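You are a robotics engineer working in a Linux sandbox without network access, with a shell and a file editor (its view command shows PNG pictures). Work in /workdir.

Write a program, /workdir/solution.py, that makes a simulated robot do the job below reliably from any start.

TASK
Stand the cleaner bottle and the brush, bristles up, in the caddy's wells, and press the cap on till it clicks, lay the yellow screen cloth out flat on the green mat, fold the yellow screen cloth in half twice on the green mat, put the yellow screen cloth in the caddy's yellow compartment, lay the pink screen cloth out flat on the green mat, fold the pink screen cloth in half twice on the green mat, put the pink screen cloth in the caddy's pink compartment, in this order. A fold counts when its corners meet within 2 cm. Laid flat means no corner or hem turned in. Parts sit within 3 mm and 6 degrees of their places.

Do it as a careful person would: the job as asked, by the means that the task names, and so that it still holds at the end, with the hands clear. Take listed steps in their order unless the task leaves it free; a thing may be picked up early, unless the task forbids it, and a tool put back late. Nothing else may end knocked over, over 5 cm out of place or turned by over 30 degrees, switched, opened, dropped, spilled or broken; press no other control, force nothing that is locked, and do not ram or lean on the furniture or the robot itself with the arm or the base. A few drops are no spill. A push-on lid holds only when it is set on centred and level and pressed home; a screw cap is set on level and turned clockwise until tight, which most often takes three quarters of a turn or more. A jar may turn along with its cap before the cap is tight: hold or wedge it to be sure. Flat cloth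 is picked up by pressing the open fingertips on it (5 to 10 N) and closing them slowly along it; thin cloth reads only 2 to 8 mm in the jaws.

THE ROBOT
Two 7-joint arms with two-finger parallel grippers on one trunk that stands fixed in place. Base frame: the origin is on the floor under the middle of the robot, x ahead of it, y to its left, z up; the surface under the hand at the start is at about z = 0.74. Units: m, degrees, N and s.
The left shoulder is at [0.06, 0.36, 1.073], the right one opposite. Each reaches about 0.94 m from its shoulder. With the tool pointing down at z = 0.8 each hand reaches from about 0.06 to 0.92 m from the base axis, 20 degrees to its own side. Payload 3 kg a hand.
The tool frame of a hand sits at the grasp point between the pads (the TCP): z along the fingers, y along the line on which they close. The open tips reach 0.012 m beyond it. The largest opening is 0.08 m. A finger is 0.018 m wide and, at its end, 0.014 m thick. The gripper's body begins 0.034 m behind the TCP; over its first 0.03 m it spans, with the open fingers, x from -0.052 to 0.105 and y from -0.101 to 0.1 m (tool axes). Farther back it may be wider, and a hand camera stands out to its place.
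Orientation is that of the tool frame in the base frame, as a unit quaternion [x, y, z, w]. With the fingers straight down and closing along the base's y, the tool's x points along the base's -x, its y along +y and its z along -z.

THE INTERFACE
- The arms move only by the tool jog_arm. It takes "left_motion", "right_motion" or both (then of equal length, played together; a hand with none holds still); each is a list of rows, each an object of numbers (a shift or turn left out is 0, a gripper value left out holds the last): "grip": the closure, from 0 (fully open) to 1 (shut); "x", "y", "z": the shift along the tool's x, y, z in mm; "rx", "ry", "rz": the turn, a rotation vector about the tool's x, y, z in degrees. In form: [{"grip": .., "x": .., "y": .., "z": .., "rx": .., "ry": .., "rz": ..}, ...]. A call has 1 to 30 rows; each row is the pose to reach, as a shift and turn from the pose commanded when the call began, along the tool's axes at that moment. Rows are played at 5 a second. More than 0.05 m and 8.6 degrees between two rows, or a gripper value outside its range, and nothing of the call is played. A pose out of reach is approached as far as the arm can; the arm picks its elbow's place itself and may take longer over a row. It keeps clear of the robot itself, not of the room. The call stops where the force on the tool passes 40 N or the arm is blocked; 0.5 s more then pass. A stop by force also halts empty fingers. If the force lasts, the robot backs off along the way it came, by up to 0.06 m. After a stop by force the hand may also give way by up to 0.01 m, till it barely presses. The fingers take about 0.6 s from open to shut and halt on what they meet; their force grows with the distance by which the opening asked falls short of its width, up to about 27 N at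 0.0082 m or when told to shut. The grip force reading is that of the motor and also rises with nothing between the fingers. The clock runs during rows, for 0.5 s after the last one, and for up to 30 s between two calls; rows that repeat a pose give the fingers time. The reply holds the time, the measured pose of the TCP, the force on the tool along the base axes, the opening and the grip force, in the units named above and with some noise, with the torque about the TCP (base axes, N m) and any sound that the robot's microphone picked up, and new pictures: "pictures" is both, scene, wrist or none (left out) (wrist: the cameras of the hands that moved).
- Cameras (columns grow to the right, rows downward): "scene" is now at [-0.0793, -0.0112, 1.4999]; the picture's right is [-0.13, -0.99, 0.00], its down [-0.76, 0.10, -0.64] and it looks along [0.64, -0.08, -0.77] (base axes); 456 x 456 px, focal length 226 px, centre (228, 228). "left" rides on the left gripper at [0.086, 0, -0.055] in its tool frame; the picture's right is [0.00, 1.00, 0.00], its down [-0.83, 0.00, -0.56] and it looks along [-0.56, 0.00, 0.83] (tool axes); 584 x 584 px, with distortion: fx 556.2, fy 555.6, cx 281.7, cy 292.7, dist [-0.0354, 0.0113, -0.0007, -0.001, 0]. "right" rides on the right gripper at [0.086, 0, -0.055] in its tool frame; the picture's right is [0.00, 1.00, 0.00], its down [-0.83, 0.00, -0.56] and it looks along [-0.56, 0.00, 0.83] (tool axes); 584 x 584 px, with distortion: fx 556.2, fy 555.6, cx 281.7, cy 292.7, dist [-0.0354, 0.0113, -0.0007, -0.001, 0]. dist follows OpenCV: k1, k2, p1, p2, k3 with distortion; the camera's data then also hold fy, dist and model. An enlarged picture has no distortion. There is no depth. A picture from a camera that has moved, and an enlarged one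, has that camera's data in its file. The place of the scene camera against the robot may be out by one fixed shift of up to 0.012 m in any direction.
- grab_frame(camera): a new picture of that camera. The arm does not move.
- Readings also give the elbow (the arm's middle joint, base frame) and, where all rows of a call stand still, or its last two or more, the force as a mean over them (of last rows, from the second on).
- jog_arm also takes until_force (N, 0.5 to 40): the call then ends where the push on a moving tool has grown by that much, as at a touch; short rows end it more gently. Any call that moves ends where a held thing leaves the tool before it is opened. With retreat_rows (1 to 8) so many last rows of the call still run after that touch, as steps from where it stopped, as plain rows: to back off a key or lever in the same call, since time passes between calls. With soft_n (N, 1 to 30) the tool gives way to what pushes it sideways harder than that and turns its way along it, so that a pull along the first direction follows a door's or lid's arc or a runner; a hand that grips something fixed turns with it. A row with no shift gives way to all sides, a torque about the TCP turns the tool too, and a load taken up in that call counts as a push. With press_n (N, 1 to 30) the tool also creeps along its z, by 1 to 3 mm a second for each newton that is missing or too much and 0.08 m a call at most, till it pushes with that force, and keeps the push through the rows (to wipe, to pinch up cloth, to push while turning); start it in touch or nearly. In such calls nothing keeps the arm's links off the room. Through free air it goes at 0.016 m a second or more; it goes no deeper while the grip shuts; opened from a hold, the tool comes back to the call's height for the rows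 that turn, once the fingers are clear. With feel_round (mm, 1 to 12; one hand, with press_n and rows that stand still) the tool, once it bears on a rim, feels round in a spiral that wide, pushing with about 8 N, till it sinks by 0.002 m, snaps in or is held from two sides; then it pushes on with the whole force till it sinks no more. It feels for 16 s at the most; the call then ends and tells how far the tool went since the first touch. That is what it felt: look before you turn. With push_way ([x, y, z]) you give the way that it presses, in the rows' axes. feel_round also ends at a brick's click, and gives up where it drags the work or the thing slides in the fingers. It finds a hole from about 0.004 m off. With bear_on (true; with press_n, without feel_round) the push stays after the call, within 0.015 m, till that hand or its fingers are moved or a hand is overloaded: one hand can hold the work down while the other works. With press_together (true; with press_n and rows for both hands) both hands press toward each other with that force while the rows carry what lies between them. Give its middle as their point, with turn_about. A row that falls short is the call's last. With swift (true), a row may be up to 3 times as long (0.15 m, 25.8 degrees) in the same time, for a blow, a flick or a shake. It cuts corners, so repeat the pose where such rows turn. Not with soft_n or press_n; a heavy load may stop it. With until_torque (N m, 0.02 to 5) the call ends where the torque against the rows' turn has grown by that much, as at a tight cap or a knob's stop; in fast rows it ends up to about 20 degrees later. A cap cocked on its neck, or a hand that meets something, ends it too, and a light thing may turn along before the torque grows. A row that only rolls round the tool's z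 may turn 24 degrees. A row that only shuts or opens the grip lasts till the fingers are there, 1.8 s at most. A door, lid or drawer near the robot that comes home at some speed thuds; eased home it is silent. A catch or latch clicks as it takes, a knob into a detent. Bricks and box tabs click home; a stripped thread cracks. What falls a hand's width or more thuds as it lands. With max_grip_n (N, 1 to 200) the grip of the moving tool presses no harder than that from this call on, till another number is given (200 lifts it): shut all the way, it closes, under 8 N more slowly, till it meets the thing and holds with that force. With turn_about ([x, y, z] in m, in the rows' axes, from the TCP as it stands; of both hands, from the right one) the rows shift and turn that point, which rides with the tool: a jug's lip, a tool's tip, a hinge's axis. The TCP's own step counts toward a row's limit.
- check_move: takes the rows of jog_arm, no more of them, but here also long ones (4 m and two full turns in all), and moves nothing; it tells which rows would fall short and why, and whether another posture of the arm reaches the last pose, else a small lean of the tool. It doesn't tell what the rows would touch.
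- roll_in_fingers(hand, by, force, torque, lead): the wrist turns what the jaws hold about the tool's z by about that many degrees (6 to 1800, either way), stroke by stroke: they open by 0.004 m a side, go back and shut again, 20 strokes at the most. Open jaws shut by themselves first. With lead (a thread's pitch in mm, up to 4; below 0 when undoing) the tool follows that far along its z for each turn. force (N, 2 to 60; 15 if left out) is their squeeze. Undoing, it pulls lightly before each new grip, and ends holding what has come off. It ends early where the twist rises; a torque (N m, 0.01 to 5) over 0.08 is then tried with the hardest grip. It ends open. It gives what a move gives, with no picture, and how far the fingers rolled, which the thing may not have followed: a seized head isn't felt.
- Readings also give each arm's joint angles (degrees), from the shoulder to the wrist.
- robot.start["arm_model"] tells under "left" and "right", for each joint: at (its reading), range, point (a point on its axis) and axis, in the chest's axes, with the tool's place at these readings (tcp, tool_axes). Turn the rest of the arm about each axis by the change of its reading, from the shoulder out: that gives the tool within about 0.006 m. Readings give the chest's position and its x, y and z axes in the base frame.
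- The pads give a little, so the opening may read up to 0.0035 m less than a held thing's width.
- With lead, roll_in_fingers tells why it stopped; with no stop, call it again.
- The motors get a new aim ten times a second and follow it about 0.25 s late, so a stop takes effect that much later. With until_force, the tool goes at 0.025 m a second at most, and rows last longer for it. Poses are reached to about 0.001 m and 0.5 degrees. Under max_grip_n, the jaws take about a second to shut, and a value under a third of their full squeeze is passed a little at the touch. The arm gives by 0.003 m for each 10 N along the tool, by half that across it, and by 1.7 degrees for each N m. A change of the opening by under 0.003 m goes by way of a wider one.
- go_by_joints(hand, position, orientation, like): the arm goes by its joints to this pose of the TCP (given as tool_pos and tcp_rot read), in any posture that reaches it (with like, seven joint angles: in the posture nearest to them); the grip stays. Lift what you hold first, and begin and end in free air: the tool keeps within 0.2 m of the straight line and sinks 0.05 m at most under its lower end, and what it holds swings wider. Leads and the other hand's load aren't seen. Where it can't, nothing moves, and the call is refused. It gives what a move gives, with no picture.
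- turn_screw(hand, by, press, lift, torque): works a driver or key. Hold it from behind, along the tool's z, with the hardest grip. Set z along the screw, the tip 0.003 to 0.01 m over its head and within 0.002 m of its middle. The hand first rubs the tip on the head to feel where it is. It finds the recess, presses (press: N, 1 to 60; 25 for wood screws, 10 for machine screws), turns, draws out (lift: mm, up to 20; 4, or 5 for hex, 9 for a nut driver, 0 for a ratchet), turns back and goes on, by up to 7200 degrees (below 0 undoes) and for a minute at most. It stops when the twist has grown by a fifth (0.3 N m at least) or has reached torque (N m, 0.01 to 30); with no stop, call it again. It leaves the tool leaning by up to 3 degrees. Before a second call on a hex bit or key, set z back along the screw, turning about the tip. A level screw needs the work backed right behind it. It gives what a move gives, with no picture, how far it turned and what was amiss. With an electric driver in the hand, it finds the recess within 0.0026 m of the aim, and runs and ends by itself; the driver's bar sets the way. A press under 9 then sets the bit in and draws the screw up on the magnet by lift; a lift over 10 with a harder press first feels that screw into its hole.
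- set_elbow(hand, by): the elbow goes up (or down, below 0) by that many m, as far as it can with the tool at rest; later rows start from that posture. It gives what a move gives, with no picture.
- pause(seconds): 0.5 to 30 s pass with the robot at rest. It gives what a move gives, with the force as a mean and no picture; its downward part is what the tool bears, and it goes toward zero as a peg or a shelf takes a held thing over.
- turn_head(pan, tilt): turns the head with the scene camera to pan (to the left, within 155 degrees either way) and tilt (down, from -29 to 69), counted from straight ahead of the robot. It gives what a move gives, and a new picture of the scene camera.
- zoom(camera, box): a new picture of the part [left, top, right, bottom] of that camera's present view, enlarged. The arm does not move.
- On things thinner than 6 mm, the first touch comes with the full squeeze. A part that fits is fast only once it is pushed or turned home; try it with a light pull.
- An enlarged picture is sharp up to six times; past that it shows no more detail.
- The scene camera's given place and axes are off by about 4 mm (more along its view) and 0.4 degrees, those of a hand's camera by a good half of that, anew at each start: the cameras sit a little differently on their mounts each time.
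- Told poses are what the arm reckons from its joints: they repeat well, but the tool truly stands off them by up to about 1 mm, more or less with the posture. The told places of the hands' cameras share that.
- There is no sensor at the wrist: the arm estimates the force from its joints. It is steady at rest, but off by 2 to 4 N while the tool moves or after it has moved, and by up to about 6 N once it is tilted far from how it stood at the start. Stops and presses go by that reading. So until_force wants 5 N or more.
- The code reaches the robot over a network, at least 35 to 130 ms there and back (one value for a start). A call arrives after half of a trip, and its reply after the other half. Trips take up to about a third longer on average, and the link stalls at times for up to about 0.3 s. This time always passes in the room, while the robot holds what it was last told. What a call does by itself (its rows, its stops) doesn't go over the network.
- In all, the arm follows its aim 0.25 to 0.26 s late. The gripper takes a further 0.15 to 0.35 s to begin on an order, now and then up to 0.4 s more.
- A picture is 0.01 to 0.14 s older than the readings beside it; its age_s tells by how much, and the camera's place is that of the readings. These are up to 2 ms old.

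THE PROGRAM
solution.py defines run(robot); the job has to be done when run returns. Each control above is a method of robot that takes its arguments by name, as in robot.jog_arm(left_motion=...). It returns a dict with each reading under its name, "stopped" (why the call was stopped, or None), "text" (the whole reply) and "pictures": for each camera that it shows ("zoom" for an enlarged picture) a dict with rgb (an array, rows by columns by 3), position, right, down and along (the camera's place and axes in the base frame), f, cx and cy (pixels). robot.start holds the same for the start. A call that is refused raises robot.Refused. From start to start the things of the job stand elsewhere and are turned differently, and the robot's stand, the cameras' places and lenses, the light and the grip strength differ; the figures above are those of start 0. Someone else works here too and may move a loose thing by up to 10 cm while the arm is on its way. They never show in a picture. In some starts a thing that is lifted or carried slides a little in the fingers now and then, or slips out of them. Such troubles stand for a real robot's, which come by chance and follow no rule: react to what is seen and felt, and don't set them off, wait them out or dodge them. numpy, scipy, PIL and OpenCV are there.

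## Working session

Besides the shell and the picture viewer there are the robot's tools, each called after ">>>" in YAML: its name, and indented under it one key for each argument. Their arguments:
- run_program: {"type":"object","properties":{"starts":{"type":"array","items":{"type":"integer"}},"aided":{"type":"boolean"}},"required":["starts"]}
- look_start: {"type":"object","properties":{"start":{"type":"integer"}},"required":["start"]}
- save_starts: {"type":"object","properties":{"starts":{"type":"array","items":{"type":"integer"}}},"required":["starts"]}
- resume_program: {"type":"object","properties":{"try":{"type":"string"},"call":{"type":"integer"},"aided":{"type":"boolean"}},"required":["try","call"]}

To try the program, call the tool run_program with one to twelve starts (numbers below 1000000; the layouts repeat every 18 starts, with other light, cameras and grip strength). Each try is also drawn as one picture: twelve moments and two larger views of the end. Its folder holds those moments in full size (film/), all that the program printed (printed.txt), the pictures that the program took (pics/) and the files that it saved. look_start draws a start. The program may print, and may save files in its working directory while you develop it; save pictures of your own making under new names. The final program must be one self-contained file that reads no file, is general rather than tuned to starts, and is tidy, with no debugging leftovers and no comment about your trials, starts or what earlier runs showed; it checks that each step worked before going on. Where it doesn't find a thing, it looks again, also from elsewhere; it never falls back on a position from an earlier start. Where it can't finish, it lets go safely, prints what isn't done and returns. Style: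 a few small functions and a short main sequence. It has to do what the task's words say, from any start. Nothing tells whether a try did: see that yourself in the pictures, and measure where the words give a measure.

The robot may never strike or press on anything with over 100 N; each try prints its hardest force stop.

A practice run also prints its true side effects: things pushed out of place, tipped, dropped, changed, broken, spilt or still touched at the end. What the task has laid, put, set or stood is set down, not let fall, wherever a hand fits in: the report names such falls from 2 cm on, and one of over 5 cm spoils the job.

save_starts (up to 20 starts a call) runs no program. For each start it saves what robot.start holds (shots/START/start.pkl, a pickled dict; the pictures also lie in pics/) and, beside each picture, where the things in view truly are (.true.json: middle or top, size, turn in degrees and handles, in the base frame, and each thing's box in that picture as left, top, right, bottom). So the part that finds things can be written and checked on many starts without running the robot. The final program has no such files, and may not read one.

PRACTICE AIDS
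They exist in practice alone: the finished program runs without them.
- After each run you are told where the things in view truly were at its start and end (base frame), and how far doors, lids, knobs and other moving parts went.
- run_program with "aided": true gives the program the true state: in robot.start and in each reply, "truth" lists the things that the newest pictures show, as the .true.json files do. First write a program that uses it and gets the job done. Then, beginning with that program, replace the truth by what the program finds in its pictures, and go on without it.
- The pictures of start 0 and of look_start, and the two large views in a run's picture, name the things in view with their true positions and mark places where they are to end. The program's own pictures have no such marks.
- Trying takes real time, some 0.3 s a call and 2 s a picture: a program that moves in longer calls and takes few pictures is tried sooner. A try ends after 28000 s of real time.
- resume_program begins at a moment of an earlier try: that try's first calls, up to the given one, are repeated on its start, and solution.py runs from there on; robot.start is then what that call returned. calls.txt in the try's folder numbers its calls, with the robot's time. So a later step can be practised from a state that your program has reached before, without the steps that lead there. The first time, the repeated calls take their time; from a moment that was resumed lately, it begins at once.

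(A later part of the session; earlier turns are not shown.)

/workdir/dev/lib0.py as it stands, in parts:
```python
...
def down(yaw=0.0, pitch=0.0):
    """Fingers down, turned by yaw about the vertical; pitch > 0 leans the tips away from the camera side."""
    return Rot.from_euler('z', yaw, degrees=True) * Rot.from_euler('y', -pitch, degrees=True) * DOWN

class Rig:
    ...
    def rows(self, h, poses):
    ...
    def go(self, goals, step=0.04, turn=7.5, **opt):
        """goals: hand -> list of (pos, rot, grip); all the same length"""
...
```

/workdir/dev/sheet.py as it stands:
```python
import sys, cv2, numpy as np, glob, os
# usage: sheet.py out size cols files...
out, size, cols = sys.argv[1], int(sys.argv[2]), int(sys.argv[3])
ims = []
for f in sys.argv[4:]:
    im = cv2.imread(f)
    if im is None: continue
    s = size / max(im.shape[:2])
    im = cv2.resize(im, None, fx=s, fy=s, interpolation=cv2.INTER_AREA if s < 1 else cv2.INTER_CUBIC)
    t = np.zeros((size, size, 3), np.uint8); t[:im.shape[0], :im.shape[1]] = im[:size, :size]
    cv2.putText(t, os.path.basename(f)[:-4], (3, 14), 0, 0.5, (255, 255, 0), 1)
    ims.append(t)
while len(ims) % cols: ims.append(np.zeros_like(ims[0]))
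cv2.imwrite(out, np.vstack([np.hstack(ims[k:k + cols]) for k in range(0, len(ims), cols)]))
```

>>> run_program:
  starts: [4,1,6,13]
  aided: true

```text
start 4: the program ran to its end; ended at 44 s after 20 calls; force stops 0; side effects: none; picture: runs/003_start4/film.png
truly, at the start (base frame, m): cleaning caddy middle [0.638, -0.298, 0.758], turned -96.0 degrees; screen cleaner bottle middle [0.588, -0.292, 0.803], turned -96.0 degrees; dusting brush middle [0.694, -0.244, 0.791], turned -96.0 degrees; bottle cap middle [0.501, -0.217, 0.76], turned 84.0 degrees; yellow screen cloth middle [0.489, 0.308, 0.758], its own corners [[0.429, 0.238, 0.741], [0.477, 0.314, 0.741], [0.534, 0.408, 0.741], [0.571, 0.335, 0.753]], 21% lying open; green mat top [0.607, -0.125, 0.74], turned -90.0 degrees; caddy's yellow compartment top [0.545, -0.26, 0.744], turned -96.0 degrees; pink screen cloth middle [0.725, 0.304, 0.761], its own corners [[0.634, 0.255, 0.741], [0.67, 0.363, 0.742], [0.682, 0.403, 0.769], [0.799, 0.228, 0.767]], 27% lying open; caddy's pink compartment top [0.737, -0.282, 0.744], turned -96.0 degrees
truly, at the end (base frame, m): cleaning caddy middle [0.638, -0.298, 0.758], turned -96.0 degrees; screen cleaner bottle middle [0.588, -0.292, 0.803], turned -96.0 degrees; dusting brush middle [0.694, -0.244, 0.791], turned -96.0 degrees; bottle cap middle [0.501, -0.217, 0.76], turned 84.0 degrees; yellow screen cloth middle [0.542, 0.187, 0.751], its own corners [[0.566, 0.034, 0.741], [0.443, 0.192, 0.741], [0.567, 0.328, 0.741], [0.554, 0.184, 0.741]], 36% lying open; green mat top [0.607, -0.125, 0.74], turned -90.0 degrees; caddy's yellow compartment top [0.545, -0.26, 0.744], turned -96.0 degrees; pink screen cloth middle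 [0.725, 0.304, 0.761], its own corners [[0.634, 0.255, 0.741], [0.67, 0.363, 0.742], [0.682, 0.403, 0.769], [0.799, 0.228, 0.767]], 27% lying open; caddy's pink compartment top [0.737, -0.282, 0.744], turned -96.0 degrees; orange t-shirt middle [0.57, -0.597, 0.793], its own corners (two of the hem, then the upper outer ends) [[0.691, -0.576, 0.795], [0.687, -0.641, 0.79], [0.6, -0.668, 0.791], [0.605, -0.525, 0.793]], the middle of its top edge [0.696, -0.597, 0.789], 28% lying open; folded orange t-shirt middle [0.58, -0.603, 0.771], turned -89.0 degrees; folded orange t-shirt middle [0.588, -0.598, 0.75], turned -91.0 degrees
pinch t=12.6 left pos=[0.5264, 0.3851, 0.7634] F=[2.3, -2.7, 16.7] w=0.0036 ff=22.3 None
t=19.4 left pos=[0.4986, -0.0834, 1.1547] F=[-0.5, -0.3, 0.5] w=0.003 ff=42.0
   truth yell [[0.564, -0.074, 0.797], [0.453, -0.082, 0.914], [0.496, -0.072, 1.128], [0.503, -0.043, 0.904]] open 0.13 top 1.158 {}
t=25.8 left pos=[0.4988, 0.2967, 0.7668] F=[-0.3, -1.4, 2.6] w=0.003 ff=42.3
t=28.7 right pos=[0.4445, 0.0755, 1.1192] F=[0.4, -1.8, -1.3] w=0.0799 ff=0.1
   truth yell [[0.576, -0.004, 0.741], [0.402, 0.099, 0.741], [0.497, 0.306, 0.741], [0.507, 0.135, 0.741]] open 0.38 top 0.772 {}
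B [0.402 0.099 0.741] 17.362133618915223
stopped: stopped in row 3 (left hand): the arm was blocked (arm near the other arm); the commanded pose is now the measured one
pinch t=31.3 right pos=[0.4399, 0.0813, 1.0669] F=[0.9, -0.3, 0.8] w=0.0399 ff=0.0 None
t=32.7 left pos=[0.4993, 0.2963, 0.8868] F=[-0.1, -0.6, -0.3] w=0.003 ff=42.3 t=32.7 right pos=[0.4399, 0.0818, 1.1865] F=[0.8, -1.3, -0.9] w=0.0399 ff=0.2
t=34.2 left pos=[0.5286, 0.2712, 0.9214] F=[0.2, 0.4, 0.0] w=0.003 ff=42.0 t=34.2 right pos=[0.496, 0.0446, 1.1605] F=[-0.1, -0.6, -0.7] w=0.0399 ff=0.1
   truth yell [[0.567, 0.034, 0.741], [0.417, 0.17, 0.741], [0.529, 0.282, 0.895], [0.532, 0.176, 0.741]] open 0.29 top 0.924 {}
t=38.4 left pos=[0.5598, 0.2454, 0.9426] F=[0.8, -0.3, -0.7] w=0.003 ff=42.0 t=38.4 right pos=[0.5221, 0.0286, 1.1401] F=[1.2, -0.4, 0.5] w=0.0399 ff=0.0
   truth yell [[0.566, 0.034, 0.741], [0.445, 0.193, 0.741], [0.561, 0.256, 0.916], [0.553, 0.185, 0.741]] open 0.26 top 0.946 {}
   truth yell [[0.566, 0.034, 0.741], [0.443, 0.192, 0.741], [0.567, 0.328, 0.741], [0.554, 0.184, 0.741]] open 0.36 top 0.791 {}
wall 117.14796233177185 44.0

start 1: the program ran to its end; ended at 42 s after 20 calls; force stops 0; side effects: none; picture: runs/003_start1/film.png
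truly, at the start (base frame, m): cleaning caddy middle [0.597, -0.235, 0.758], turned -82.0 degrees; screen cleaner bottle middle [0.547, -0.242, 0.803], turned -82.0 degrees; dusting brush middle [0.638, -0.168, 0.791], turned -82.0 degrees; bottle cap middle [0.444, -0.191, 0.76], turned 98.0 degrees; yellow screen cloth middle [0.438, 0.358, 0.758], its own corners [[0.378, 0.289, 0.741], [0.427, 0.364, 0.741], [0.484, 0.458, 0.741], [0.521, 0.385, 0.753]], 21% lying open; green mat top [0.557, -0.075, 0.74], turned -90.0 degrees; caddy's yellow compartment top [0.497, -0.222, 0.744], turned -82.0 degrees; pink screen cloth middle [0.72, 0.359, 0.76], its own corners [[0.653, 0.307, 0.777], [0.654, 0.413, 0.741], [0.693, 0.491, 0.765], [0.781, 0.287, 0.759]], 30% lying open; caddy's pink compartment top [0.689, -0.194, 0.744], turned -82.0 degrees; orange t-shirt middle [0.521, -0.546, 0.793], its own corners (two of the hem, then the upper outer ends) [[0.641, -0.526, 0.795], [0.637, -0.591, 0.79], [0.55, -0.617, 0.791], [0.555, -0.475, 0.793]], the middle of its top edge [0.646, -0.547, 0.789], 28% lying open
truly, at the end (base frame, m): cleaning caddy middle [0.597, -0.235, 0.758], turned -82.0 degrees; screen cleaner bottle middle [0.547, -0.242, 0.803], turned -82.0 degrees; dusting brush middle [0.638, -0.168, 0.791], turned -82.0 degrees; bottle cap middle [0.444, -0.191, 0.76], turned 98.0 degrees; yellow screen cloth middle [0.49, 0.183, 0.753], its own corners [[0.567, 0.126, 0.741], [0.54, 0.242, 0.742], [0.359, 0.236, 0.747], [0.569, 0.251, 0.757]], 33% lying open; green mat top [0.557, -0.075, 0.74], turned -90.0 degrees; caddy's yellow compartment top [0.497, -0.222, 0.744], turned -82.0 degrees; pink screen cloth middle [0.72, 0.359, 0.76], its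 own corners [[0.653, 0.307, 0.777], [0.654, 0.413, 0.741], [0.693, 0.491, 0.765], [0.781, 0.287, 0.759]], 30% lying open; caddy's pink compartment top [0.689, -0.194, 0.744], turned -82.0 degrees; orange t-shirt middle [0.521, -0.546, 0.793], its own corners (two of the hem, then the upper outer ends) [[0.641, -0.526, 0.795], [0.637, -0.591, 0.79], [0.55, -0.617, 0.791], [0.555, -0.475, 0.793]], the middle of its top edge [0.646, -0.547, 0.789], 28% lying open; folded orange t-shirt middle [0.53, -0.553, 0.771], turned -89.0 degrees; folded orange t-shirt middle [0.539, -0.548, 0.75], turned -91.0 degrees
pinch t=8.1 left pos=[0.4747, 0.436, 0.754] F=[-0.3, -5.1, 9.7] w=0.0026 ff=25.9 None
t=13.7 left pos=[0.4461, -0.0371, 1.1559] F=[-0.9, -0.8, 1.2] w=0.0026 ff=25.4
   truth yell [[0.492, -0.083, 0.793], [0.437, -0.001, 0.916], [0.438, -0.014, 1.125], [0.425, -0.022, 0.905]] open 0.12 top 1.158 {}
t=20.1 left pos=[0.447, 0.3451, 0.7653] F=[1.2, -1.1, 0.2] w=0.0026 ff=25.9
t=23.3 right pos=[0.3984, 0.0548, 1.1147] F=[1.4, -0.7, -0.4] w=0.08 ff=0.1
   truth yell [[0.577, 0.017, 0.741], [0.396, 0.173, 0.741], [0.432, 0.368, 0.741], [0.428, 0.159, 0.741]] open 0.42 top 0.789 {}
B [0.396 0.173 0.741] 19.39137411217979
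pinch t=26.2 right pos=[0.3985, 0.055, 1.1138] F=[1.0, -0.5, 0.4] w=0.04 ff=0.1 None
t=27.7 left pos=[0.4466, 0.3457, 0.8847] F=[0.8, -0.3, -0.5] w=0.0026 ff=26.1 t=27.7 right pos=[0.3975, 0.0546, 1.2342] F=[-0.9, 1.0, -0.2] w=0.04 ff=0.0
t=29.9 left pos=[0.6168, 0.2035, 1.0804] F=[0.6, -0.5, -1.2] w=0.0026 ff=25.9 t=29.9 right pos=[0.6172, -0.0149, 1.0804] F=[0.9, 0.4, 0.7] w=0.04 ff=0.0
   truth yell [[0.574, 0.128, 0.741], [0.623, 0.228, 0.837], [0.631, 0.225, 1.048], [0.641, 0.219, 0.84]] open 0.14 top 1.082 {}
t=35.7 left pos=[0.3576, 0.2053, 0.7589] F=[1.2, -1.2, -0.7] w=0.0026 ff=26.0 t=35.7 right pos=[0.3581, -0.0163, 0.7581] F=[1.4, -0.3, 0.8] w=0.04 ff=0.0
   truth yell [[0.567, 0.126, 0.741], [0.54, 0.242, 0.741], [0.365, 0.236, 0.741], [0.568, 0.251, 0.757]] open 0.32 top 0.777 {}
   truth yell [[0.567, 0.126, 0.741], [0.54, 0.242, 0.742], [0.359, 0.236, 0.747], [0.569, 0.251, 0.757]] open 0.33 top 0.776 {}
wall 110.40287852287292 41.8

start 6: the program ran to its end; ended at 43 s after 20 calls; force stops 0; side effects: none; picture: runs/003_start6/film.png
truly, at the start (base frame, m): cleaning caddy middle [0.636, -0.284, 0.758], turned -89.0 degrees; screen cleaner bottle middle [0.586, -0.285, 0.803], turned -89.0 degrees; dusting brush middle [0.685, -0.223, 0.791], turned -89.0 degrees; bottle cap middle [0.49, -0.222, 0.76], turned 91.0 degrees; yellow screen cloth middle [0.538, 0.308, 0.758], its own corners [[0.478, 0.239, 0.741], [0.527, 0.314, 0.741], [0.584, 0.408, 0.741], [0.621, 0.335, 0.753]], 21% lying open; green mat top [0.657, -0.125, 0.74], turned -90.0 degrees; caddy's yellow compartment top [0.538, -0.259, 0.744], turned -89.0 degrees; pink screen cloth middle [0.819, 0.345, 0.759], its own corners [[0.737, 0.296, 0.775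], [0.736, 0.402, 0.741], [0.779, 0.456, 0.768], [0.885, 0.268, 0.752]], 30% lying open; caddy's pink compartment top [0.732, -0.255, 0.744], turned -89.0 degrees; orange t-shirt middle [0.621, -0.596, 0.793], its own corners (two of the hem, then the upper outer ends) [[0.741, -0.576, 0.795], [0.737, -0.641, 0.79], [0.65, -0.667, 0.791], [0.655, -0.525, 0.793]], the middle of its top edge [0.746, -0.597, 0.789], 28% lying open; folded orange t-shirt middle [0.63, -0.603, 0.771], turned -89.0 degrees; folded orange t-shirt middle [0.639, -0.598, 0.75], turned -91.0 degrees
truly, at the end (base frame, m): cleaning caddy middle [0.636, -0.284, 0.758], turned -89.0 degrees; screen cleaner bottle middle [0.586, -0.285, 0.803], turned -89.0 degrees; dusting brush middle [0.685, -0.223, 0.791], turned -89.0 degrees; bottle cap middle [0.49, -0.222, 0.76], turned 91.0 degrees; yellow screen cloth middle [0.593, 0.132, 0.756], its own corners [[0.69, 0.063, 0.741], [0.612, 0.178, 0.747], [0.438, 0.185, 0.743], [0.624, 0.165, 0.763]], 28% lying open; green mat top [0.657, -0.125, 0.74], turned -90.0 degrees; caddy's yellow compartment top [0.538, -0.259, 0.744], turned -89.0 degrees; pink screen cloth middle [0.819, 0.345, 0.759], its own corners [[0.737, 0.296, 0.775], [0.736, 0.402, 0.741], [0.779, 0.456, 0.768], [0.885, 0.268, 0.752]], 30% lying open; caddy's pink compartment top [0.732, -0.255, 0.744], turned -89.0 degrees; orange t-shirt middle [0.621, -0.596, 0.793], its own corners (two of the hem, then the upper outer ends) [[0.741, -0.576, 0.795], [0.737, -0.641, 0.79], [0.65, -0.667, 0.791], [0.655, -0.525, 0.793]], the middle of its top edge [0.746, -0.597, 0.789], 28% lying open; folded orange t-shirt middle [0.63, -0.603, 0.771], turned -89.0 degrees
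pinch t=8.5 left pos=[0.5748, 0.3864, 0.7545] F=[1.0, 0.7, 6.5] w=0.0026 ff=24.8 None
t=15.0 left pos=[0.5451, -0.0848, 1.1565] F=[-0.9, 0.4, 0.5] w=0.0026 ff=25.0
   truth yell [[0.611, -0.108, 0.793], [0.527, -0.066, 0.915], [0.539, -0.062, 1.125], [0.522, -0.077, 0.904]] open 0.13 top 1.158 {}
t=21.4 left pos=[0.5478, 0.2947, 0.7654] F=[0.2, 0.5, 1.0] w=0.0026 ff=24.9
t=24.5 right pos=[0.4936, 0.0747, 1.1192] F=[0.6, -0.7, -1.5] w=0.08 ff=0.1
   truth yell [[0.697, -0.036, 0.741], [0.491, 0.101, 0.741], [0.533, 0.318, 0.741], [0.541, 0.113, 0.741]] open 0.53 top 0.776 {}
B [0.491 0.101 0.741] 22.710051370193085
pinch t=27.4 right pos=[0.4966, 0.0811, 1.0698] F=[1.1, 0.2, 0.1] w=0.04 ff=0.0 None
t=28.6 left pos=[0.5484, 0.2944, 0.885] F=[-0.4, 0.9, 1.2] w=0.0026 ff=25.3 t=28.6 right pos=[0.4976, 0.0806, 1.1904] F=[1.1, 0.2, -2.7] w=0.04 ff=0.0
t=31.5 left pos=[0.7161, 0.1553, 1.0809] F=[0.7, 1.1, 0.1] w=0.0026 ff=25.3 t=31.5 right pos=[0.7161, -0.0639, 1.0793] F=[1.7, 1.0, -0.4] w=0.04 ff=0.1
   truth yell [[0.716, 0.061, 0.741], [0.722, 0.16, 0.847], [0.73, 0.178, 1.05], [0.713, 0.156, 0.836]] open 0.14 top 1.082 {}
t=37.3 left pos=[0.4562, 0.1547, 0.7605] F=[-0.5, 0.5, 1.3] w=0.0026 ff=25.2 t=37.3 right pos=[0.458, -0.064, 0.7584] F=[0.8, 0.2, -1.6] w=0.04 ff=0.0
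   truth yell [[0.691, 0.064, 0.741], [0.612, 0.178, 0.747], [0.461, 0.185, 0.741], [0.624, 0.166, 0.763]] open 0.28 top 0.792 {}
   truth yell [[0.69, 0.063, 0.741], [0.612, 0.178, 0.747], [0.438, 0.185, 0.743], [0.624, 0.165, 0.763]] open 0.28 top 0.791 {}
wall 114.1725971698761 42.7

start 13: the program ran to its end; ended at 47 s after 20 calls; force stops 0; side effects: none; picture: runs/003_start13/film.png
truly, at the start (base frame, m): cleaning caddy middle [0.727, -0.235, 0.758], turned -80.0 degrees; screen cleaner bottle middle [0.678, -0.244, 0.803], turned -80.0 degrees; dusting brush middle [0.766, -0.168, 0.791], turned -80.0 degrees; bottle cap middle [0.573, -0.195, 0.76], turned 100.0 degrees; yellow screen cloth middle [0.589, 0.358, 0.758], its own corners [[0.529, 0.288, 0.741], [0.577, 0.364, 0.741], [0.634, 0.458, 0.741], [0.671, 0.385, 0.753]], 21% lying open; green mat top [0.707, -0.075, 0.74], turned -90.0 degrees; caddy's yellow compartment top [0.627, -0.225, 0.744], turned -80.0 degrees; pink screen cloth middle [0.825, 0.354, 0.761], its own corners [[0.734, 0.305, 0.741], [0.77, 0.413, 0.742], [0.782, 0.453, 0.769], [0.899, 0.278, 0.767]], 27% lying open; caddy's pink compartment top [0.818, -0.193, 0.744], turned -80.0 degrees
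truly, at the end (base frame, m): cleaning caddy middle [0.727, -0.235, 0.758], turned -80.0 degrees; screen cleaner bottle middle [0.678, -0.244, 0.803], turned -80.0 degrees; dusting brush middle [0.766, -0.168, 0.791], turned -80.0 degrees; bottle cap middle [0.573, -0.195, 0.76], turned 100.0 degrees; yellow screen cloth middle [0.617, 0.193, 0.755], its own corners [[0.658, 0.149, 0.741], [0.681, 0.21, 0.768], [0.516, 0.238, 0.741], [0.712, 0.17, 0.742]], 26% lying open; green mat top [0.707, -0.075, 0.74], turned -90.0 degrees; caddy's yellow compartment top [0.627, -0.225, 0.744], turned -80.0 degrees; pink screen cloth middle [0.825, 0.354, 0.761], its own corners [[0.734, 0.305, 0.741], [0.77, 0.413, 0.742], [0.782, 0.453, 0.769], [0.899, 0.278, 0.767]], 27% lying open; caddy's pink compartment top [0.818, -0.193, 0.744], turned -80.0 degrees; orange t-shirt middle [0.67, -0.547, 0.793], its own corners (two of the hem, then the upper outer ends) [[0.791, -0.526, 0.795], [0.787, -0.591, 0.79], [0.7, -0.618, 0.791], [0.705, -0.475, 0.793]], the middle of its top edge [0.796, -0.547, 0.789], 28% lying open; folded orange t-shirt middle [0.68, -0.553, 0.771], turned -89.0 degrees
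pinch t=7.8 left pos=[0.6243, 0.4338, 0.7544] F=[0.6, -0.4, 5.6] w=0.0025 ff=40.1 None
t=13.2 left pos=[0.5996, -0.0344, 1.1581] F=[-0.7, 0.6, 0.1] w=0.0023 ff=40.1
   truth yell [[0.58, -0.072, 0.797], [0.594, -0.052, 0.923], [0.591, -0.011, 1.124], [0.558, -0.015, 0.909]] open 0.11 top 1.159 {}
t=19.7 left pos=[0.5954, 0.3443, 0.7656] F=[-0.7, 0.1, 1.4] w=0.0023 ff=40.6
t=23.3 right pos=[0.5429, 0.1258, 1.1181] F=[1.0, 0.8, -1.4] w=0.08 ff=0.1
   truth yell [[0.554, -0.011, 0.741], [0.627, 0.154, 0.741], [0.578, 0.369, 0.741], [0.59, 0.186, 0.741]] open 0.38 top 0.772 {}
B [0.59  0.186 0.741] -3.3021485893719955
pinch t=26.7 right pos=[0.5512, 0.1449, 1.0326] F=[-0.1, 2.3, -0.1] w=0.04 ff=0.0 None
t=28.3 left pos=[0.5957, 0.3452, 0.8848] F=[-0.7, 0.4, 0.3] w=0.0023 ff=39.9 t=28.3 right pos=[0.5512, 0.1447, 1.1529] F=[-0.7, 0.5, -0.8] w=0.04 ff=0.0
t=30.3 left pos=[0.7451, 0.2207, 1.0555] F=[-1.4, 1.6, 0.4] w=0.0023 ff=39.3 t=30.3 right pos=[0.7289, 0.0103, 1.0921] F=[-0.9, 2.5, -0.1] w=0.04 ff=0.1
   truth yell [[0.656, 0.151, 0.741], [0.758, 0.204, 0.826], [0.753, 0.246, 1.023], [0.739, 0.242, 0.804]] open 0.11 top 1.058 {}
t=36.3 left pos=[0.5081, 0.2059, 0.7594] F=[0.0, 0.4, 1.1] w=0.0023 ff=40.2 t=36.3 right pos=[0.5073, -0.0157, 0.7596] F=[0.0, 1.1, -0.5] w=0.04 ff=0.0
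   truth yell [[0.657, 0.149, 0.741], [0.677, 0.212, 0.77], [0.525, 0.232, 0.741], [0.71, 0.171, 0.742]] open 0.25 top 0.795 {}
   truth yell [[0.658, 0.149, 0.741], [0.681, 0.21, 0.768], [0.516, 0.238, 0.741], [0.712, 0.17, 0.742]] open 0.26 top 0.798 {}
wall 128.70968174934387 46.6
```

```bash
cd /workdir; for d in $(ls -d runs/* | tail -4); do echo == $d; cut -c1-260 $d/printed.txt; ls $d/pics/*.png | xargs -n1 basename | tr '\n' ' '; done
```

```text
== runs/003_start1
pinch t=8.1 left pos=[0.4747, 0.436, 0.754] F=[-0.3, -5.1, 9.7] w=0.0026 ff=25.9 None
t=13.7 left pos=[0.4461, -0.0371, 1.1559] F=[-0.9, -0.8, 1.2] w=0.0026 ff=25.4
   truth yell [[0.492, -0.083, 0.793], [0.437, -0.001, 0.916], [0.438, -0.014, 1.125], [0.425, -0.022, 0.905]] open 0.12 top 1.158 {}
t=20.1 left pos=[0.447, 0.3451, 0.7653] F=[1.2, -1.1, 0.2] w=0.0026 ff=25.9
t=23.3 right pos=[0.3984, 0.0548, 1.1147] F=[1.4, -0.7, -0.4] w=0.08 ff=0.1
   truth yell [[0.577, 0.017, 0.741], [0.396, 0.173, 0.741], [0.432, 0.368, 0.741], [0.428, 0.159, 0.741]] open 0.42 top 0.789 {}
B [0.396 0.173 0.741] 19.39137411217979
pinch t=26.2 right pos=[0.3985, 0.055, 1.1138] F=[1.0, -0.5, 0.4] w=0.04 ff=0.1 None
t=27.7 left pos=[0.4466, 0.3457, 0.8847] F=[0.8, -0.3, -0.5] w=0.0026 ff=26.1 t=27.7 right pos=[0.3975, 0.0546, 1.2342] F=[-0.9, 1.0, -0.2] w=0.04 ff=0.0
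t=29.9 left pos=[0.6168, 0.2035, 1.0804] F=[0.6, -0.5, -1.2] w=0.0026 ff=25.9 t=29.9 right pos=[0.6172, -0.0149, 1.0804] F=[0.9, 0.4, 0.7] w=0.04 ff=0.0
   truth yell [[0.574, 0.128, 0.741], [0.623, 0.228, 0.837], [0.631, 0.225, 1.048], [0.641, 0.219, 0.84]] open 0.14 top 1.082 {}
t=35.7 left pos=[0.3576, 0.2053, 0.7589] F=[1.2, -1.2, -0.7] w=0.0026 ff=26.0 t=35.7 right pos=[0.3581, -0.0163, 0.7581] F=[1.4, -0.3, 0.8] w=0.04 ff=0.0
   truth yell [[0.567, 0.126, 0.741], [0.54, 0.242, 0.741], [0.365, 0.236, 0.741], [0.568, 0.251, 0.757]] open 0.32 top 0.777 {}
   truth yell [[0.567, 0.126, 0.741], [0.54, 0.242, 0.742], [0.359, 0.236, 0.747], [0.569, 0.251, 0.757]] open 0.33 top 0.776 {}
wall 110.40287852287292 41.8
000_left.png 000_right.png 000_scene.png 008_zoom.png 011_right.png 012_zoom.png 013_right.png 021_zoom.png 023_zoom.png 026_left.png 026_right.png == runs/003_start13
pinch t=7.8 left pos=[0.6243, 0.4338, 0.7544] F=[0.6, -0.4, 5.6] w=0.0025 ff=40.1 None
t=13.2 left pos=[0.5996, -0.0344, 1.1581] F=[-0.7, 0.6, 0.1] w=0.0023 ff=40.1
   truth yell [[0.58, -0.072, 0.797], [0.594, -0.052, 0.923], [0.591, -0.011, 1.124], [0.558, -0.015, 0.909]] open 0.11 top 1.159 {}
t=19.7 left pos=[0.5954, 0.3443, 0.7656] F=[-0.7, 0.1, 1.4] w=0.0023 ff=40.6
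t=23.3 right pos=[0.5429, 0.1258, 1.1181] F=[1.0, 0.8, -1.4] w=0.08 ff=0.1
   truth yell [[0.554, -0.011, 0.741], [0.627, 0.154, 0.741], [0.578, 0.369, 0.741], [0.59, 0.186, 0.741]] open 0.38 top 0.772 {}
B [0.59  0.186 0.741] -3.3021485893719955
pinch t=26.7 right pos=[0.5512, 0.1449, 1.0326] F=[-0.1, 2.3, -0.1] w=0.04 ff=0.0 None
t=28.3 left pos=[0.5957, 0.3452, 0.8848] F=[-0.7, 0.4, 0.3] w=0.0023 ff=39.9 t=28.3 right pos=[0.5512, 0.1447, 1.1529] F=[-0.7, 0.5, -0.8] w=0.04 ff=0.0
t=30.3 left pos=[0.7451, 0.2207, 1.0555] F=[-1.4, 1.6, 0.4] w=0.0023 ff=39.3 t=30.3 right pos=[0.7289, 0.0103, 1.0921] F=[-0.9, 2.5, -0.1] w=0.04 ff=0.1
   truth yell [[0.656, 0.151, 0.741], [0.758, 0.204, 0.826], [0.753, 0.246, 1.023], [0.739, 0.242, 0.804]] open 0.11 top 1.058 {}
t=36.3 left pos=[0.5081, 0.2059, 0.7594] F=[0.0, 0.4, 1.1] w=0.0023 ff=40.2 t=36.3 right pos=[0.5073, -0.0157, 0.7596] F=[0.0, 1.1, -0.5] w=0.04 ff=0.0
   truth yell [[0.657, 0.149, 0.741], [0.677, 0.212, 0.77], [0.525, 0.232, 0.741], [0.71, 0.171, 0.742]] open 0.25 top 0.795 {}
   truth yell [[0.658, 0.149, 0.741], [0.681, 0.21, 0.768], [0.516, 0.238, 0.741], [0.712, 0.17, 0.742]] open 0.26 top 0.798 {}
wall 128.70968174934387 46.6
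000_left.png 000_right.png 000_scene.png 008_zoom.png 011_right.png 012_zoom.png 013_right.png 021_zoom.png 024_zoom.png 027_left.png 027_right.png == runs/003_start4
pinch t=12.6 left pos=[0.5264, 0.3851, 0.7634] F=[2.3, -2.7, 16.7] w=0.0036 ff=22.3 None
t=19.4 left pos=[0.4986, -0.0834, 1.1547] F=[-0.5, -0.3, 0.5] w=0.003 ff=42.0
   truth yell [[0.564, -0.074, 0.797], [0.453, -0.082, 0.914], [0.496, -0.072, 1.128], [0.503, -0.043, 0.904]] open 0.13 top 1.158 {}
t=25.8 left pos=[0.4988, 0.2967, 0.7668] F=[-0.3, -1.4, 2.6] w=0.003 ff=42.3
t=28.7 right pos=[0.4445, 0.0755, 1.1192] F=[0.4, -1.8, -1.3] w=0.0799 ff=0.1
   truth yell [[0.576, -0.004, 0.741], [0.402, 0.099, 0.741], [0.497, 0.306, 0.741], [0.507, 0.135, 0.741]] open 0.38 top 0.772 {}
B [0.402 0.099 0.741] 17.362133618915223
stopped: stopped in row 3 (left hand): the arm was blocked (arm near the other arm); the commanded pose is now the measured one
pinch t=31.3 right pos=[0.4399, 0.0813, 1.0669] F=[0.9, -0.3, 0.8] w=0.0399 ff=0.0 None
t=32.7 left pos=[0.4993, 0.2963, 0.8868] F=[-0.1, -0.6, -0.3] w=0.003 ff=42.3 t=32.7 right pos=[0.4399, 0.0818, 1.1865] F=[0.8, -1.3, -0.9] w=0.0399 ff=0.2
t=34.2 left pos=[0.5286, 0.2712, 0.9214] F=[0.2, 0.4, 0.0] w=0.003 ff=42.0 t=34.2 right pos=[0.496, 0.0446, 1.1605] F=[-0.1, -0.6, -0.7] w=0.0399 ff=0.1
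   truth yell [[0.567, 0.034, 0.741], [0.417, 0.17, 0.741], [0.529, 0.282, 0.895], [0.532, 0.176, 0.741]] open 0.29 top 0.924 {}
t=38.4 left pos=[0.5598, 0.2454, 0.9426] F=[0.8, -0.3, -0.7] w=0.003 ff=42.0 t=38.4 right pos=[0.5221, 0.0286, 1.1401] F=[1.2, -0.4, 0.5] w=0.0399 ff=0.0
   truth yell [[0.566, 0.034, 0.741], [0.445, 0.193, 0.741], [0.561, 0.256, 0.916], [0.553, 0.185, 0.741]] open 0.26 top 0.946 {}
   truth yell [[0.566, 0.034, 0.741], [0.443, 0.192, 0.741], [0.567, 0.328, 0.741], [0.554, 0.184, 0.741]] open 0.36 top 0.791 {}
wall 117.14796233177185 44.0
000_left.png 000_right.png 000_scene.png 008_zoom.png 011_right.png 012_zoom.png 013_right.png 020_zoom.png 023_zoom.png 025_left.png 025_right.png == runs/003_start6
pinch t=8.5 left pos=[0.5748, 0.3864, 0.7545] F=[1.0, 0.7, 6.5] w=0.0026 ff=24.8 None
t=15.0 left pos=[0.5451, -0.0848, 1.1565] F=[-0.9, 0.4, 0.5] w=0.0026 ff=25.0
   truth yell [[0.611, -0.108, 0.793], [0.527, -0.066, 0.915], [0.539, -0.062, 1.125], [0.522, -0.077, 0.904]] open 0.13 top 1.158 {}
t=21.4 left pos=[0.5478, 0.2947, 0.7654] F=[0.2, 0.5, 1.0] w=0.0026 ff=24.9
t=24.5 right pos=[0.4936, 0.0747, 1.1192] F=[0.6, -0.7, -1.5] w=0.08 ff=0.1
   truth yell [[0.697, -0.036, 0.741], [0.491, 0.101, 0.741], [0.533, 0.318, 0.741], [0.541, 0.113, 0.741]] open 0.53 top 0.776 {}
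B [0.491 0.101 0.741] 22.710051370193085
pinch t=27.4 right pos=[0.4966, 0.0811, 1.0698] F=[1.1, 0.2, 0.1] w=0.04 ff=0.0 None
t=28.6 left pos=[0.5484, 0.2944, 0.885] F=[-0.4, 0.9, 1.2] w=0.0026 ff=25.3 t=28.6 right pos=[0.4976, 0.0806, 1.1904] F=[1.1, 0.2, -2.7] w=0.04 ff=0.0
t=31.5 left pos=[0.7161, 0.1553, 1.0809] F=[0.7, 1.1, 0.1] w=0.0026 ff=25.3 t=31.5 right pos=[0.7161, -0.0639, 1.0793] F=[1.7, 1.0, -0.4] w=0.04 ff=0.1
   truth yell [[0.716, 0.061, 0.741], [0.722, 0.16, 0.847], [0.73, 0.178, 1.05], [0.713, 0.156, 0.836]] open 0.14 top 1.082 {}
t=37.3 left pos=[0.4562, 0.1547, 0.7605] F=[-0.5, 0.5, 1.3] w=0.0026 ff=25.2 t=37.3 right pos=[0.458, -0.064, 0.7584] F=[0.8, 0.2, -1.6] w=0.04 ff=0.0
   truth yell [[0.691, 0.064, 0.741], [0.612, 0.178, 0.747], [0.461, 0.185, 0.741], [0.624, 0.166, 0.763]] open 0.28 top 0.792 {}
   truth yell [[0.69, 0.063, 0.741], [0.612, 0.178, 0.747], [0.438, 0.185, 0.743], [0.624, 0.165, 0.763]] open 0.28 top 0.791 {}
wall 114.1725971698761 42.7
000_left.png 000_right.png 000_scene.png 008_zoom.png 011_right.png 012_zoom.png 013_right.png 021_zoom.png 023_zoom.png 026_left.png 026_right.png 
```

```bash
cd /workdir; F=""; for s in 1 4 6 13; do P=runs/003_start$s/pics; F="$F $P/008_zoom.png $P/011_right.png $P/012_zoom.png $(ls $P/02?_zoom.png | head -1)"; done; python3 dev/sheet.py view/s.png 380 4 $F; ls runs/003_start1/film
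```

```text
00_0s.png
01_8s.png
02_8s.png
03_14s.png
04_20s.png
05_20s.png
06_25s.png
07_25s.png
08_31s.png
09_39s.png
10_39s.png
11_42s.png
```

View /workdir/view/s.png

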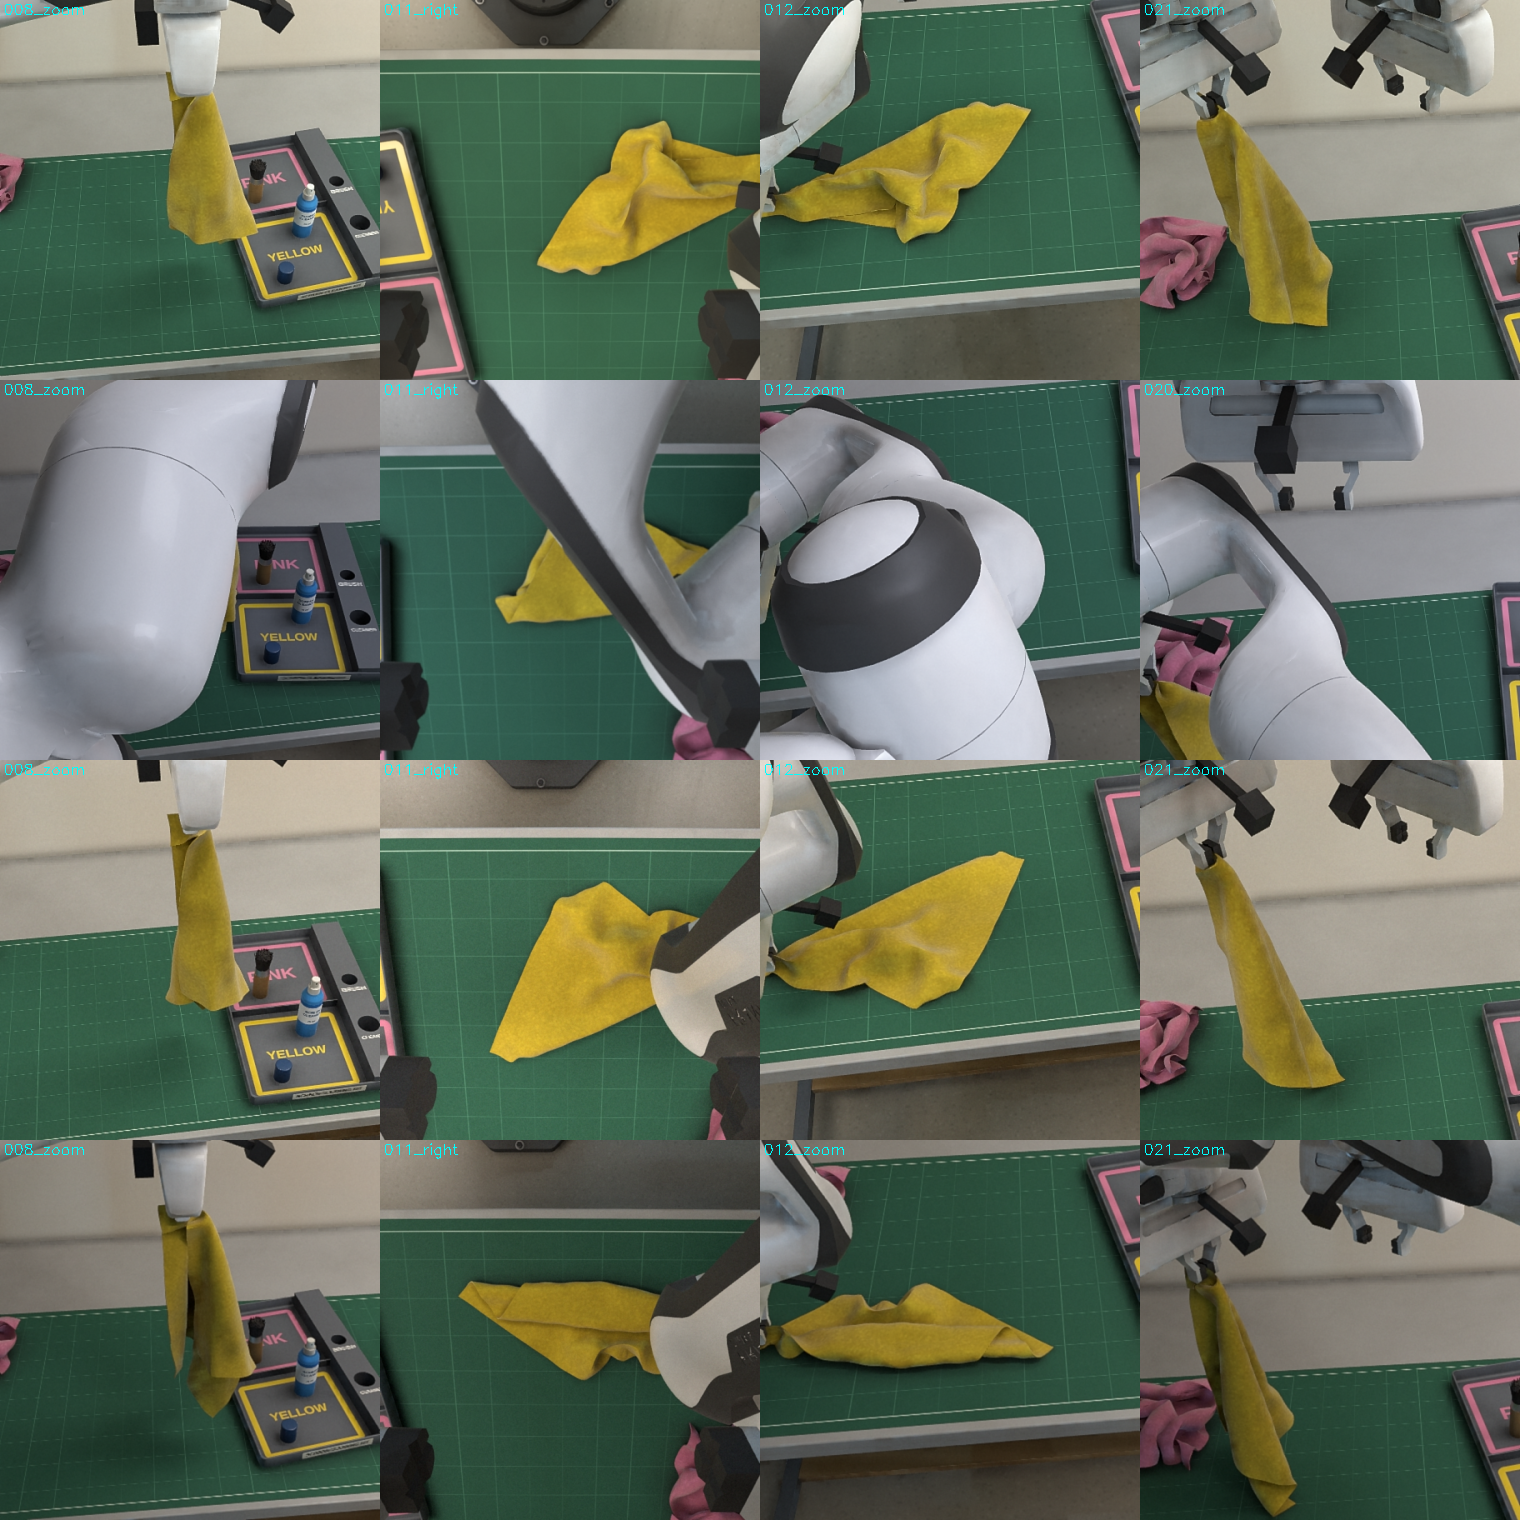

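View /workdir/runs/003_start1/film.png

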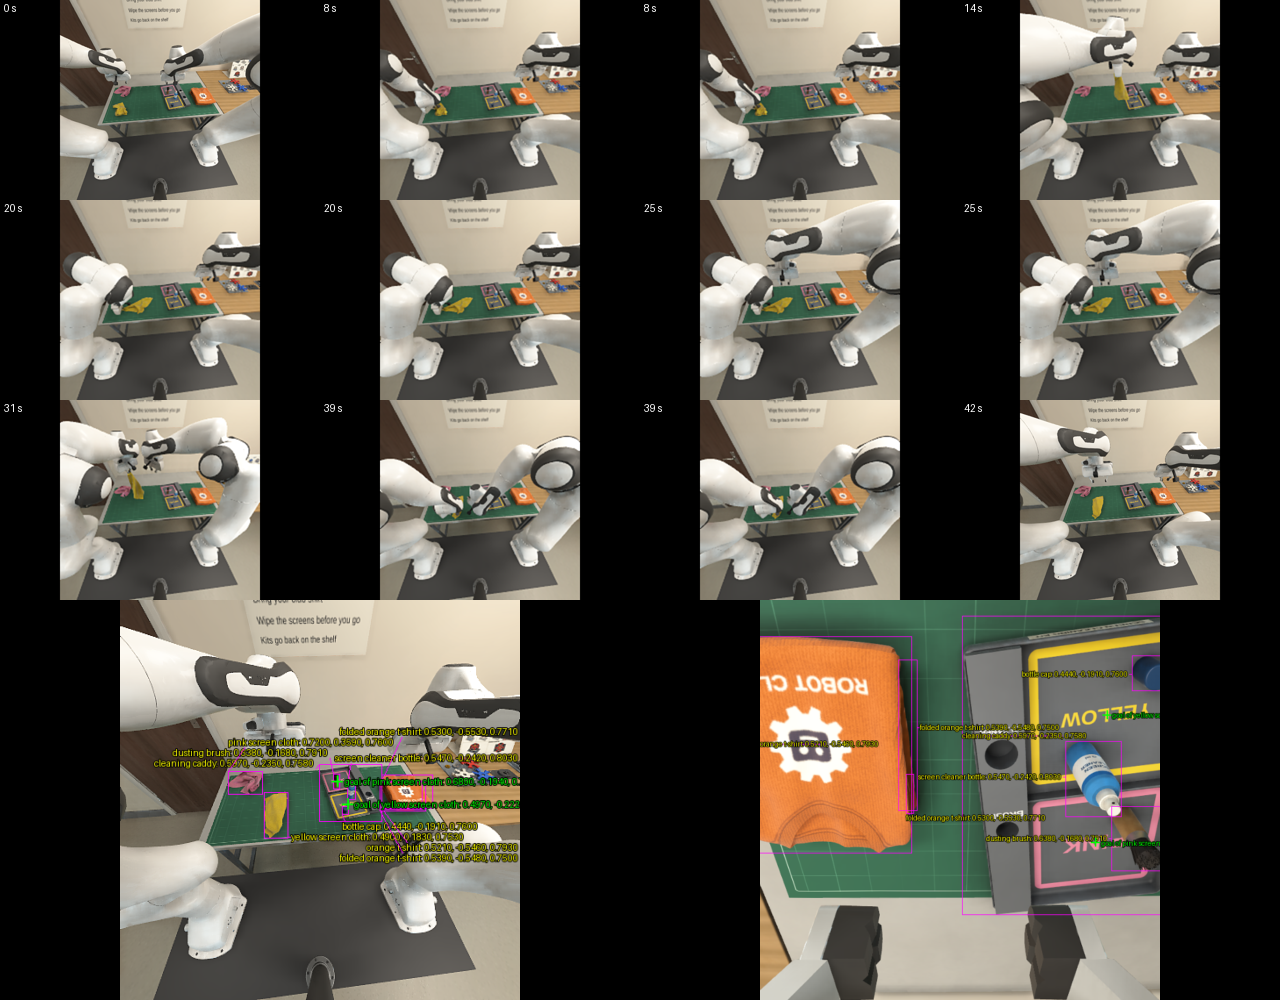

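```bash
cd /workdir; python3 -c "
import pickle
for i in range(18):
    s=pickle.load(open(f'shots/{i}/start.pkl','rb'))
    print(i,s['left_joint angles'],s['left_tcp_rot'],s['right_joint angles'],s['right_tcp_rot'])
print(s['arm_model']['left']['range'],s['arm_model']['left']['point'][0])
"; cat runs/003_start4/calls.txt | head -8
cd dev; cat > logger.py <<'EOF'

import json as _json, time as _time
class Logged:
    """Development wrapper: writes every call and reply to log.jsonl."""
    def __init__(self, robot):
        self._r = robot; self.start = robot.start; self.Refused = robot.Refused
        self._f = open('log.jsonl', 'w'); self._n = 0; self.last_truth = robot.start.get('truth')
    def note(self, *a):
        self._f.write(_json.dumps({'note': ' '.join(str(x) for x in a), 'n': self._n}) + '\n'); self._f.flush()
    def __getattr__(self, name):
        fn = getattr(self._r, name)
        def call(**kw):
            r = fn(**kw)
            self._n += 1
            if r.get('truth'): self.last_truth = r['truth']
            d = {k: v for k, v in r.items() if k not in ('pictures', 'truth', 'arm_model')}
            if r.get('truth'): d['truth'] = [t for t in r['truth'] if 'shirt' not in t['name']]
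            a = {k: (v if not k.endswith('_motion') else [len(v), v[-1]]) for k, v in kw.items()}
            self._f.write(_json.dumps({'n': self._n, 'call': name, 'args': a, 'reply': d, 'pics': list(r.get('pictures') or {})}, default=lambda o: np.asarray(o).tolist()) + '\n'); self._f.flush()
            return r
        return call
EOF
cat > e3.py <<'EOF'
def run(robot):
    robot = Logged(robot)
    rig = Rig(robot)
    rig.go({'left': [([0.5, 0.25, 0.9], down(-90), 0.5)], 'right': [([0.5, -0.25, 0.9], down(90), 0.5)]})
    print(rig.s['text'])
    def chk(label, goals):
        kw = {h + '_motion': rig.rows(h, [(np.array(p), r, None) for p, r in g]) for h, g in goals.items()}
        r = robot.check_move(**kw)
        print(label, '->', r['text'][:600], [k for k in r if k not in ('text',)][:6] if label == 'a' else '')
    ys = np.arange(0.16, 0.03, -0.01)
    chk('a', {'left': [([0.5, y, 0.9], down(-90)) for y in ys], 'right': [([0.5, -y, 0.9], down(90)) for y in ys]})
    chk('pitch15', {'left': [([0.5, y, 0.9], down(-90, 15)) for y in ys], 'right': [([0.5, -y, 0.9], down(90, 15)) for y in ys]})
    chk('yaw45', {'left': [([0.5, y, 0.9], down(-45)) for y in ys], 'right': [([0.5, -y, 0.9], down(45)) for y in ys]})
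    chk('yaw0', {'left': [([0.5, y, 0.9], down(0)) for y in ys], 'right': [([0.5, -y, 0.9], down(0)) for y in ys]})
    xs = np.arange(0.7, 0.95, 0.02)
    chk('reach', {'left': [([x, 0.36, 0.755], down(-90)) for x in xs]})
    xs = np.arange(0.45, 0.15, -0.02)
    chk('near', {'left': [([x, 0.3, 0.755], down(-90)) for x in xs]})
EOF
cat lib0.py logger.py e3.py > ../solution.py
```

```text
0 [23.5, 4.9, 7.9, 125.6, -0.8, 49.6, 32.1] [-0.002, 1.0, 0.0, 0.0] [-8.5, -8.2, 0.4, 133.9, 0.1, 54.3, -8.1] [0.001, 1.0, 0.0, 0.0]
1 [5.3, 0.2, 2.0, 129.9, 0.0, 49.9, 7.3] [0.0, 1.0, 0.0, 0.0] [18.6, -7.7, 4.9, 135.3, 0.9, 52.3, 22.9] [0.0, 1.0, 0.001, 0.0]
2 [18.5, -5.9, 4.8, 135.5, 0.7, 50.4, 22.9] [0.0, 1.0, 0.0, 0.0] [1.6, -14.6, 1.0, 134.5, 0.3, 60.2, 2.4] [0.0, 1.0, 0.0, -0.001]
3 [4.5, -9.6, 4.1, 143.2, 1.0, 46.4, 7.9] [0.0, 1.0, 0.0, 0.0] [6.6, -8.5, 5.8, 128.3, 1.0, 60.2, 11.9] [0.0, 1.0, 0.0, 0.0]
4 [9.6, 3.1, 4.7, 112.0, -0.4, 64.9, 14.5] [0.0, 1.0, 0.001, 0.001] [14.7, -7.8, 6.3, 135.4, 1.1, 52.3, 20.2] [0.0, 1.0, 0.0, 0.0]
5 [16.6, -10.0, 6.4, 137.9, 1.4, 52.0, 22.0] [0.0, 1.0, 0.0, 0.0] [11.2, -9.1, 5.7, 133.0, 1.0, 56.0, 15.8] [-0.004, 1.0, -0.001, 0.0]
6 [12.2, 5.6, 7.5, 119.6, -0.9, 54.8, 20.2] [0.0, 1.0, 0.0, 0.0] [6.3, -2.3, 4.6, 134.1, 0.2, 48.2, 10.7] [0.0, 1.0, 0.0, 0.0]
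7 [7.7, 4.9, 5.3, 113.3, -0.6, 61.9, 13.2] [-0.001, 1.0, 0.001, 0.0] [16.5, -2.8, 4.5, 119.8, 0.2, 62.9, 20.8] [-0.001, 1.0, 0.0, 0.0]
8 [14.9, -9.8, 5.0, 128.8, 0.9, 61.1, 19.2] [0.001, 1.0, 0.001, -0.001] [4.1, -15.0, 4.5, 147.7, 1.6, 47.3, 7.3] [0.0, 1.0, 0.0, 0.0]
9 [6.2, 2.2, 2.5, 119.1, -0.1, 58.6, 8.9] [0.0, 1.0, 0.0, 0.0] [1.8, -5.1, 2.5, 126.2, 0.3, 59.0, 4.1] [-0.001, 1.0, 0.0, 0.0]
10 [3.9, -28.5, 3.4, 150.4, 1.9, 58.1, 5.9] [0.0, 1.0, 0.0, 0.0] [16.1, 12.3, 4.7, 106.2, -1.1, 61.6, 21.3] [0.0, 1.0, 0.0, 0.0]
11 [5.4, 6.2, 1.5, 122.2, -0.2, 51.6, 7.0] [0.0, 1.0, 0.0, 0.0] [9.0, -2.8, 4.6, 135.8, 0.3, 47.0, 13.4] [0.0, 1.0, 0.0, 0.0]
12 [6.6, -11.4, 5.5, 144.0, 1.6, 47.3, 11.2] [-0.004, 1.0, -0.001, 0.0] [18.5, -8.5, 5.8, 127.8, 1.0, 60.7, 23.8] [0.001, 1.0, 0.0, 0.0]
13 [4.4, -18.5, 6.8, 137.6, 2.4, 60.8, 9.8] [-0.001, 1.0, 0.0, 0.0] [15.3, -9.3, 5.6, 126.2, 1.0, 63.0, 20.4] [0.001, 1.0, 0.0, -0.001]
14 [5.6, 6.7, -0.4, 122.9, 0.1, 50.5, 5.2] [0.0, 1.0, 0.0, 0.0] [15.0, -9.8, 5.5, 129.8, 1.1, 59.9, 19.8] [-0.001, 1.0, 0.0, 0.0]
15 [8.6, -20.1, 8.8, 145.2, 3.7, 54.7, 14.8] [-0.001, 1.0, 0.0, 0.0] [-41.8, -17.3, 0.7, 147.4, 0.3, 50.0, -41.3] [-0.001, 1.0, 0.0, 0.0]
16 [10.2, -17.4, 7.6, 138.0, 2.7, 59.3, 16.1] [-0.001, 1.0, 0.0, 0.001] [10.1, 1.7, 4.6, 120.8, -0.2, 57.5, 14.8] [0.0, 1.0, 0.0, 0.0]
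17 [11.8, 14.0, 3.9, 110.2, -1.1, 55.8, 16.3] [0.0, 1.0, -0.001, 0.0] [4.0, -2.1, 1.4, 124.2, 0.1, 57.9, 5.3] [-0.001, 1.0, 0.0, 0.0]
[[-164.0, 164.0], [-99.0, 99.0], [-164.0, 164.0], [6.0, 174.0], [-164.0, 164.0], [-33.0, 179.0], [-209.0, 119.0]] [0.06, 0.36, 0.0]
1 2.4 s jog_arm
2 3.9 s jog_arm
3 12.6 s jog_arm
4 19.4 s jog_arm
5 21.0 s pause
6 21.0 s zoom
7 25.8 s jog_arm
8 28.7 s jog_arm
```

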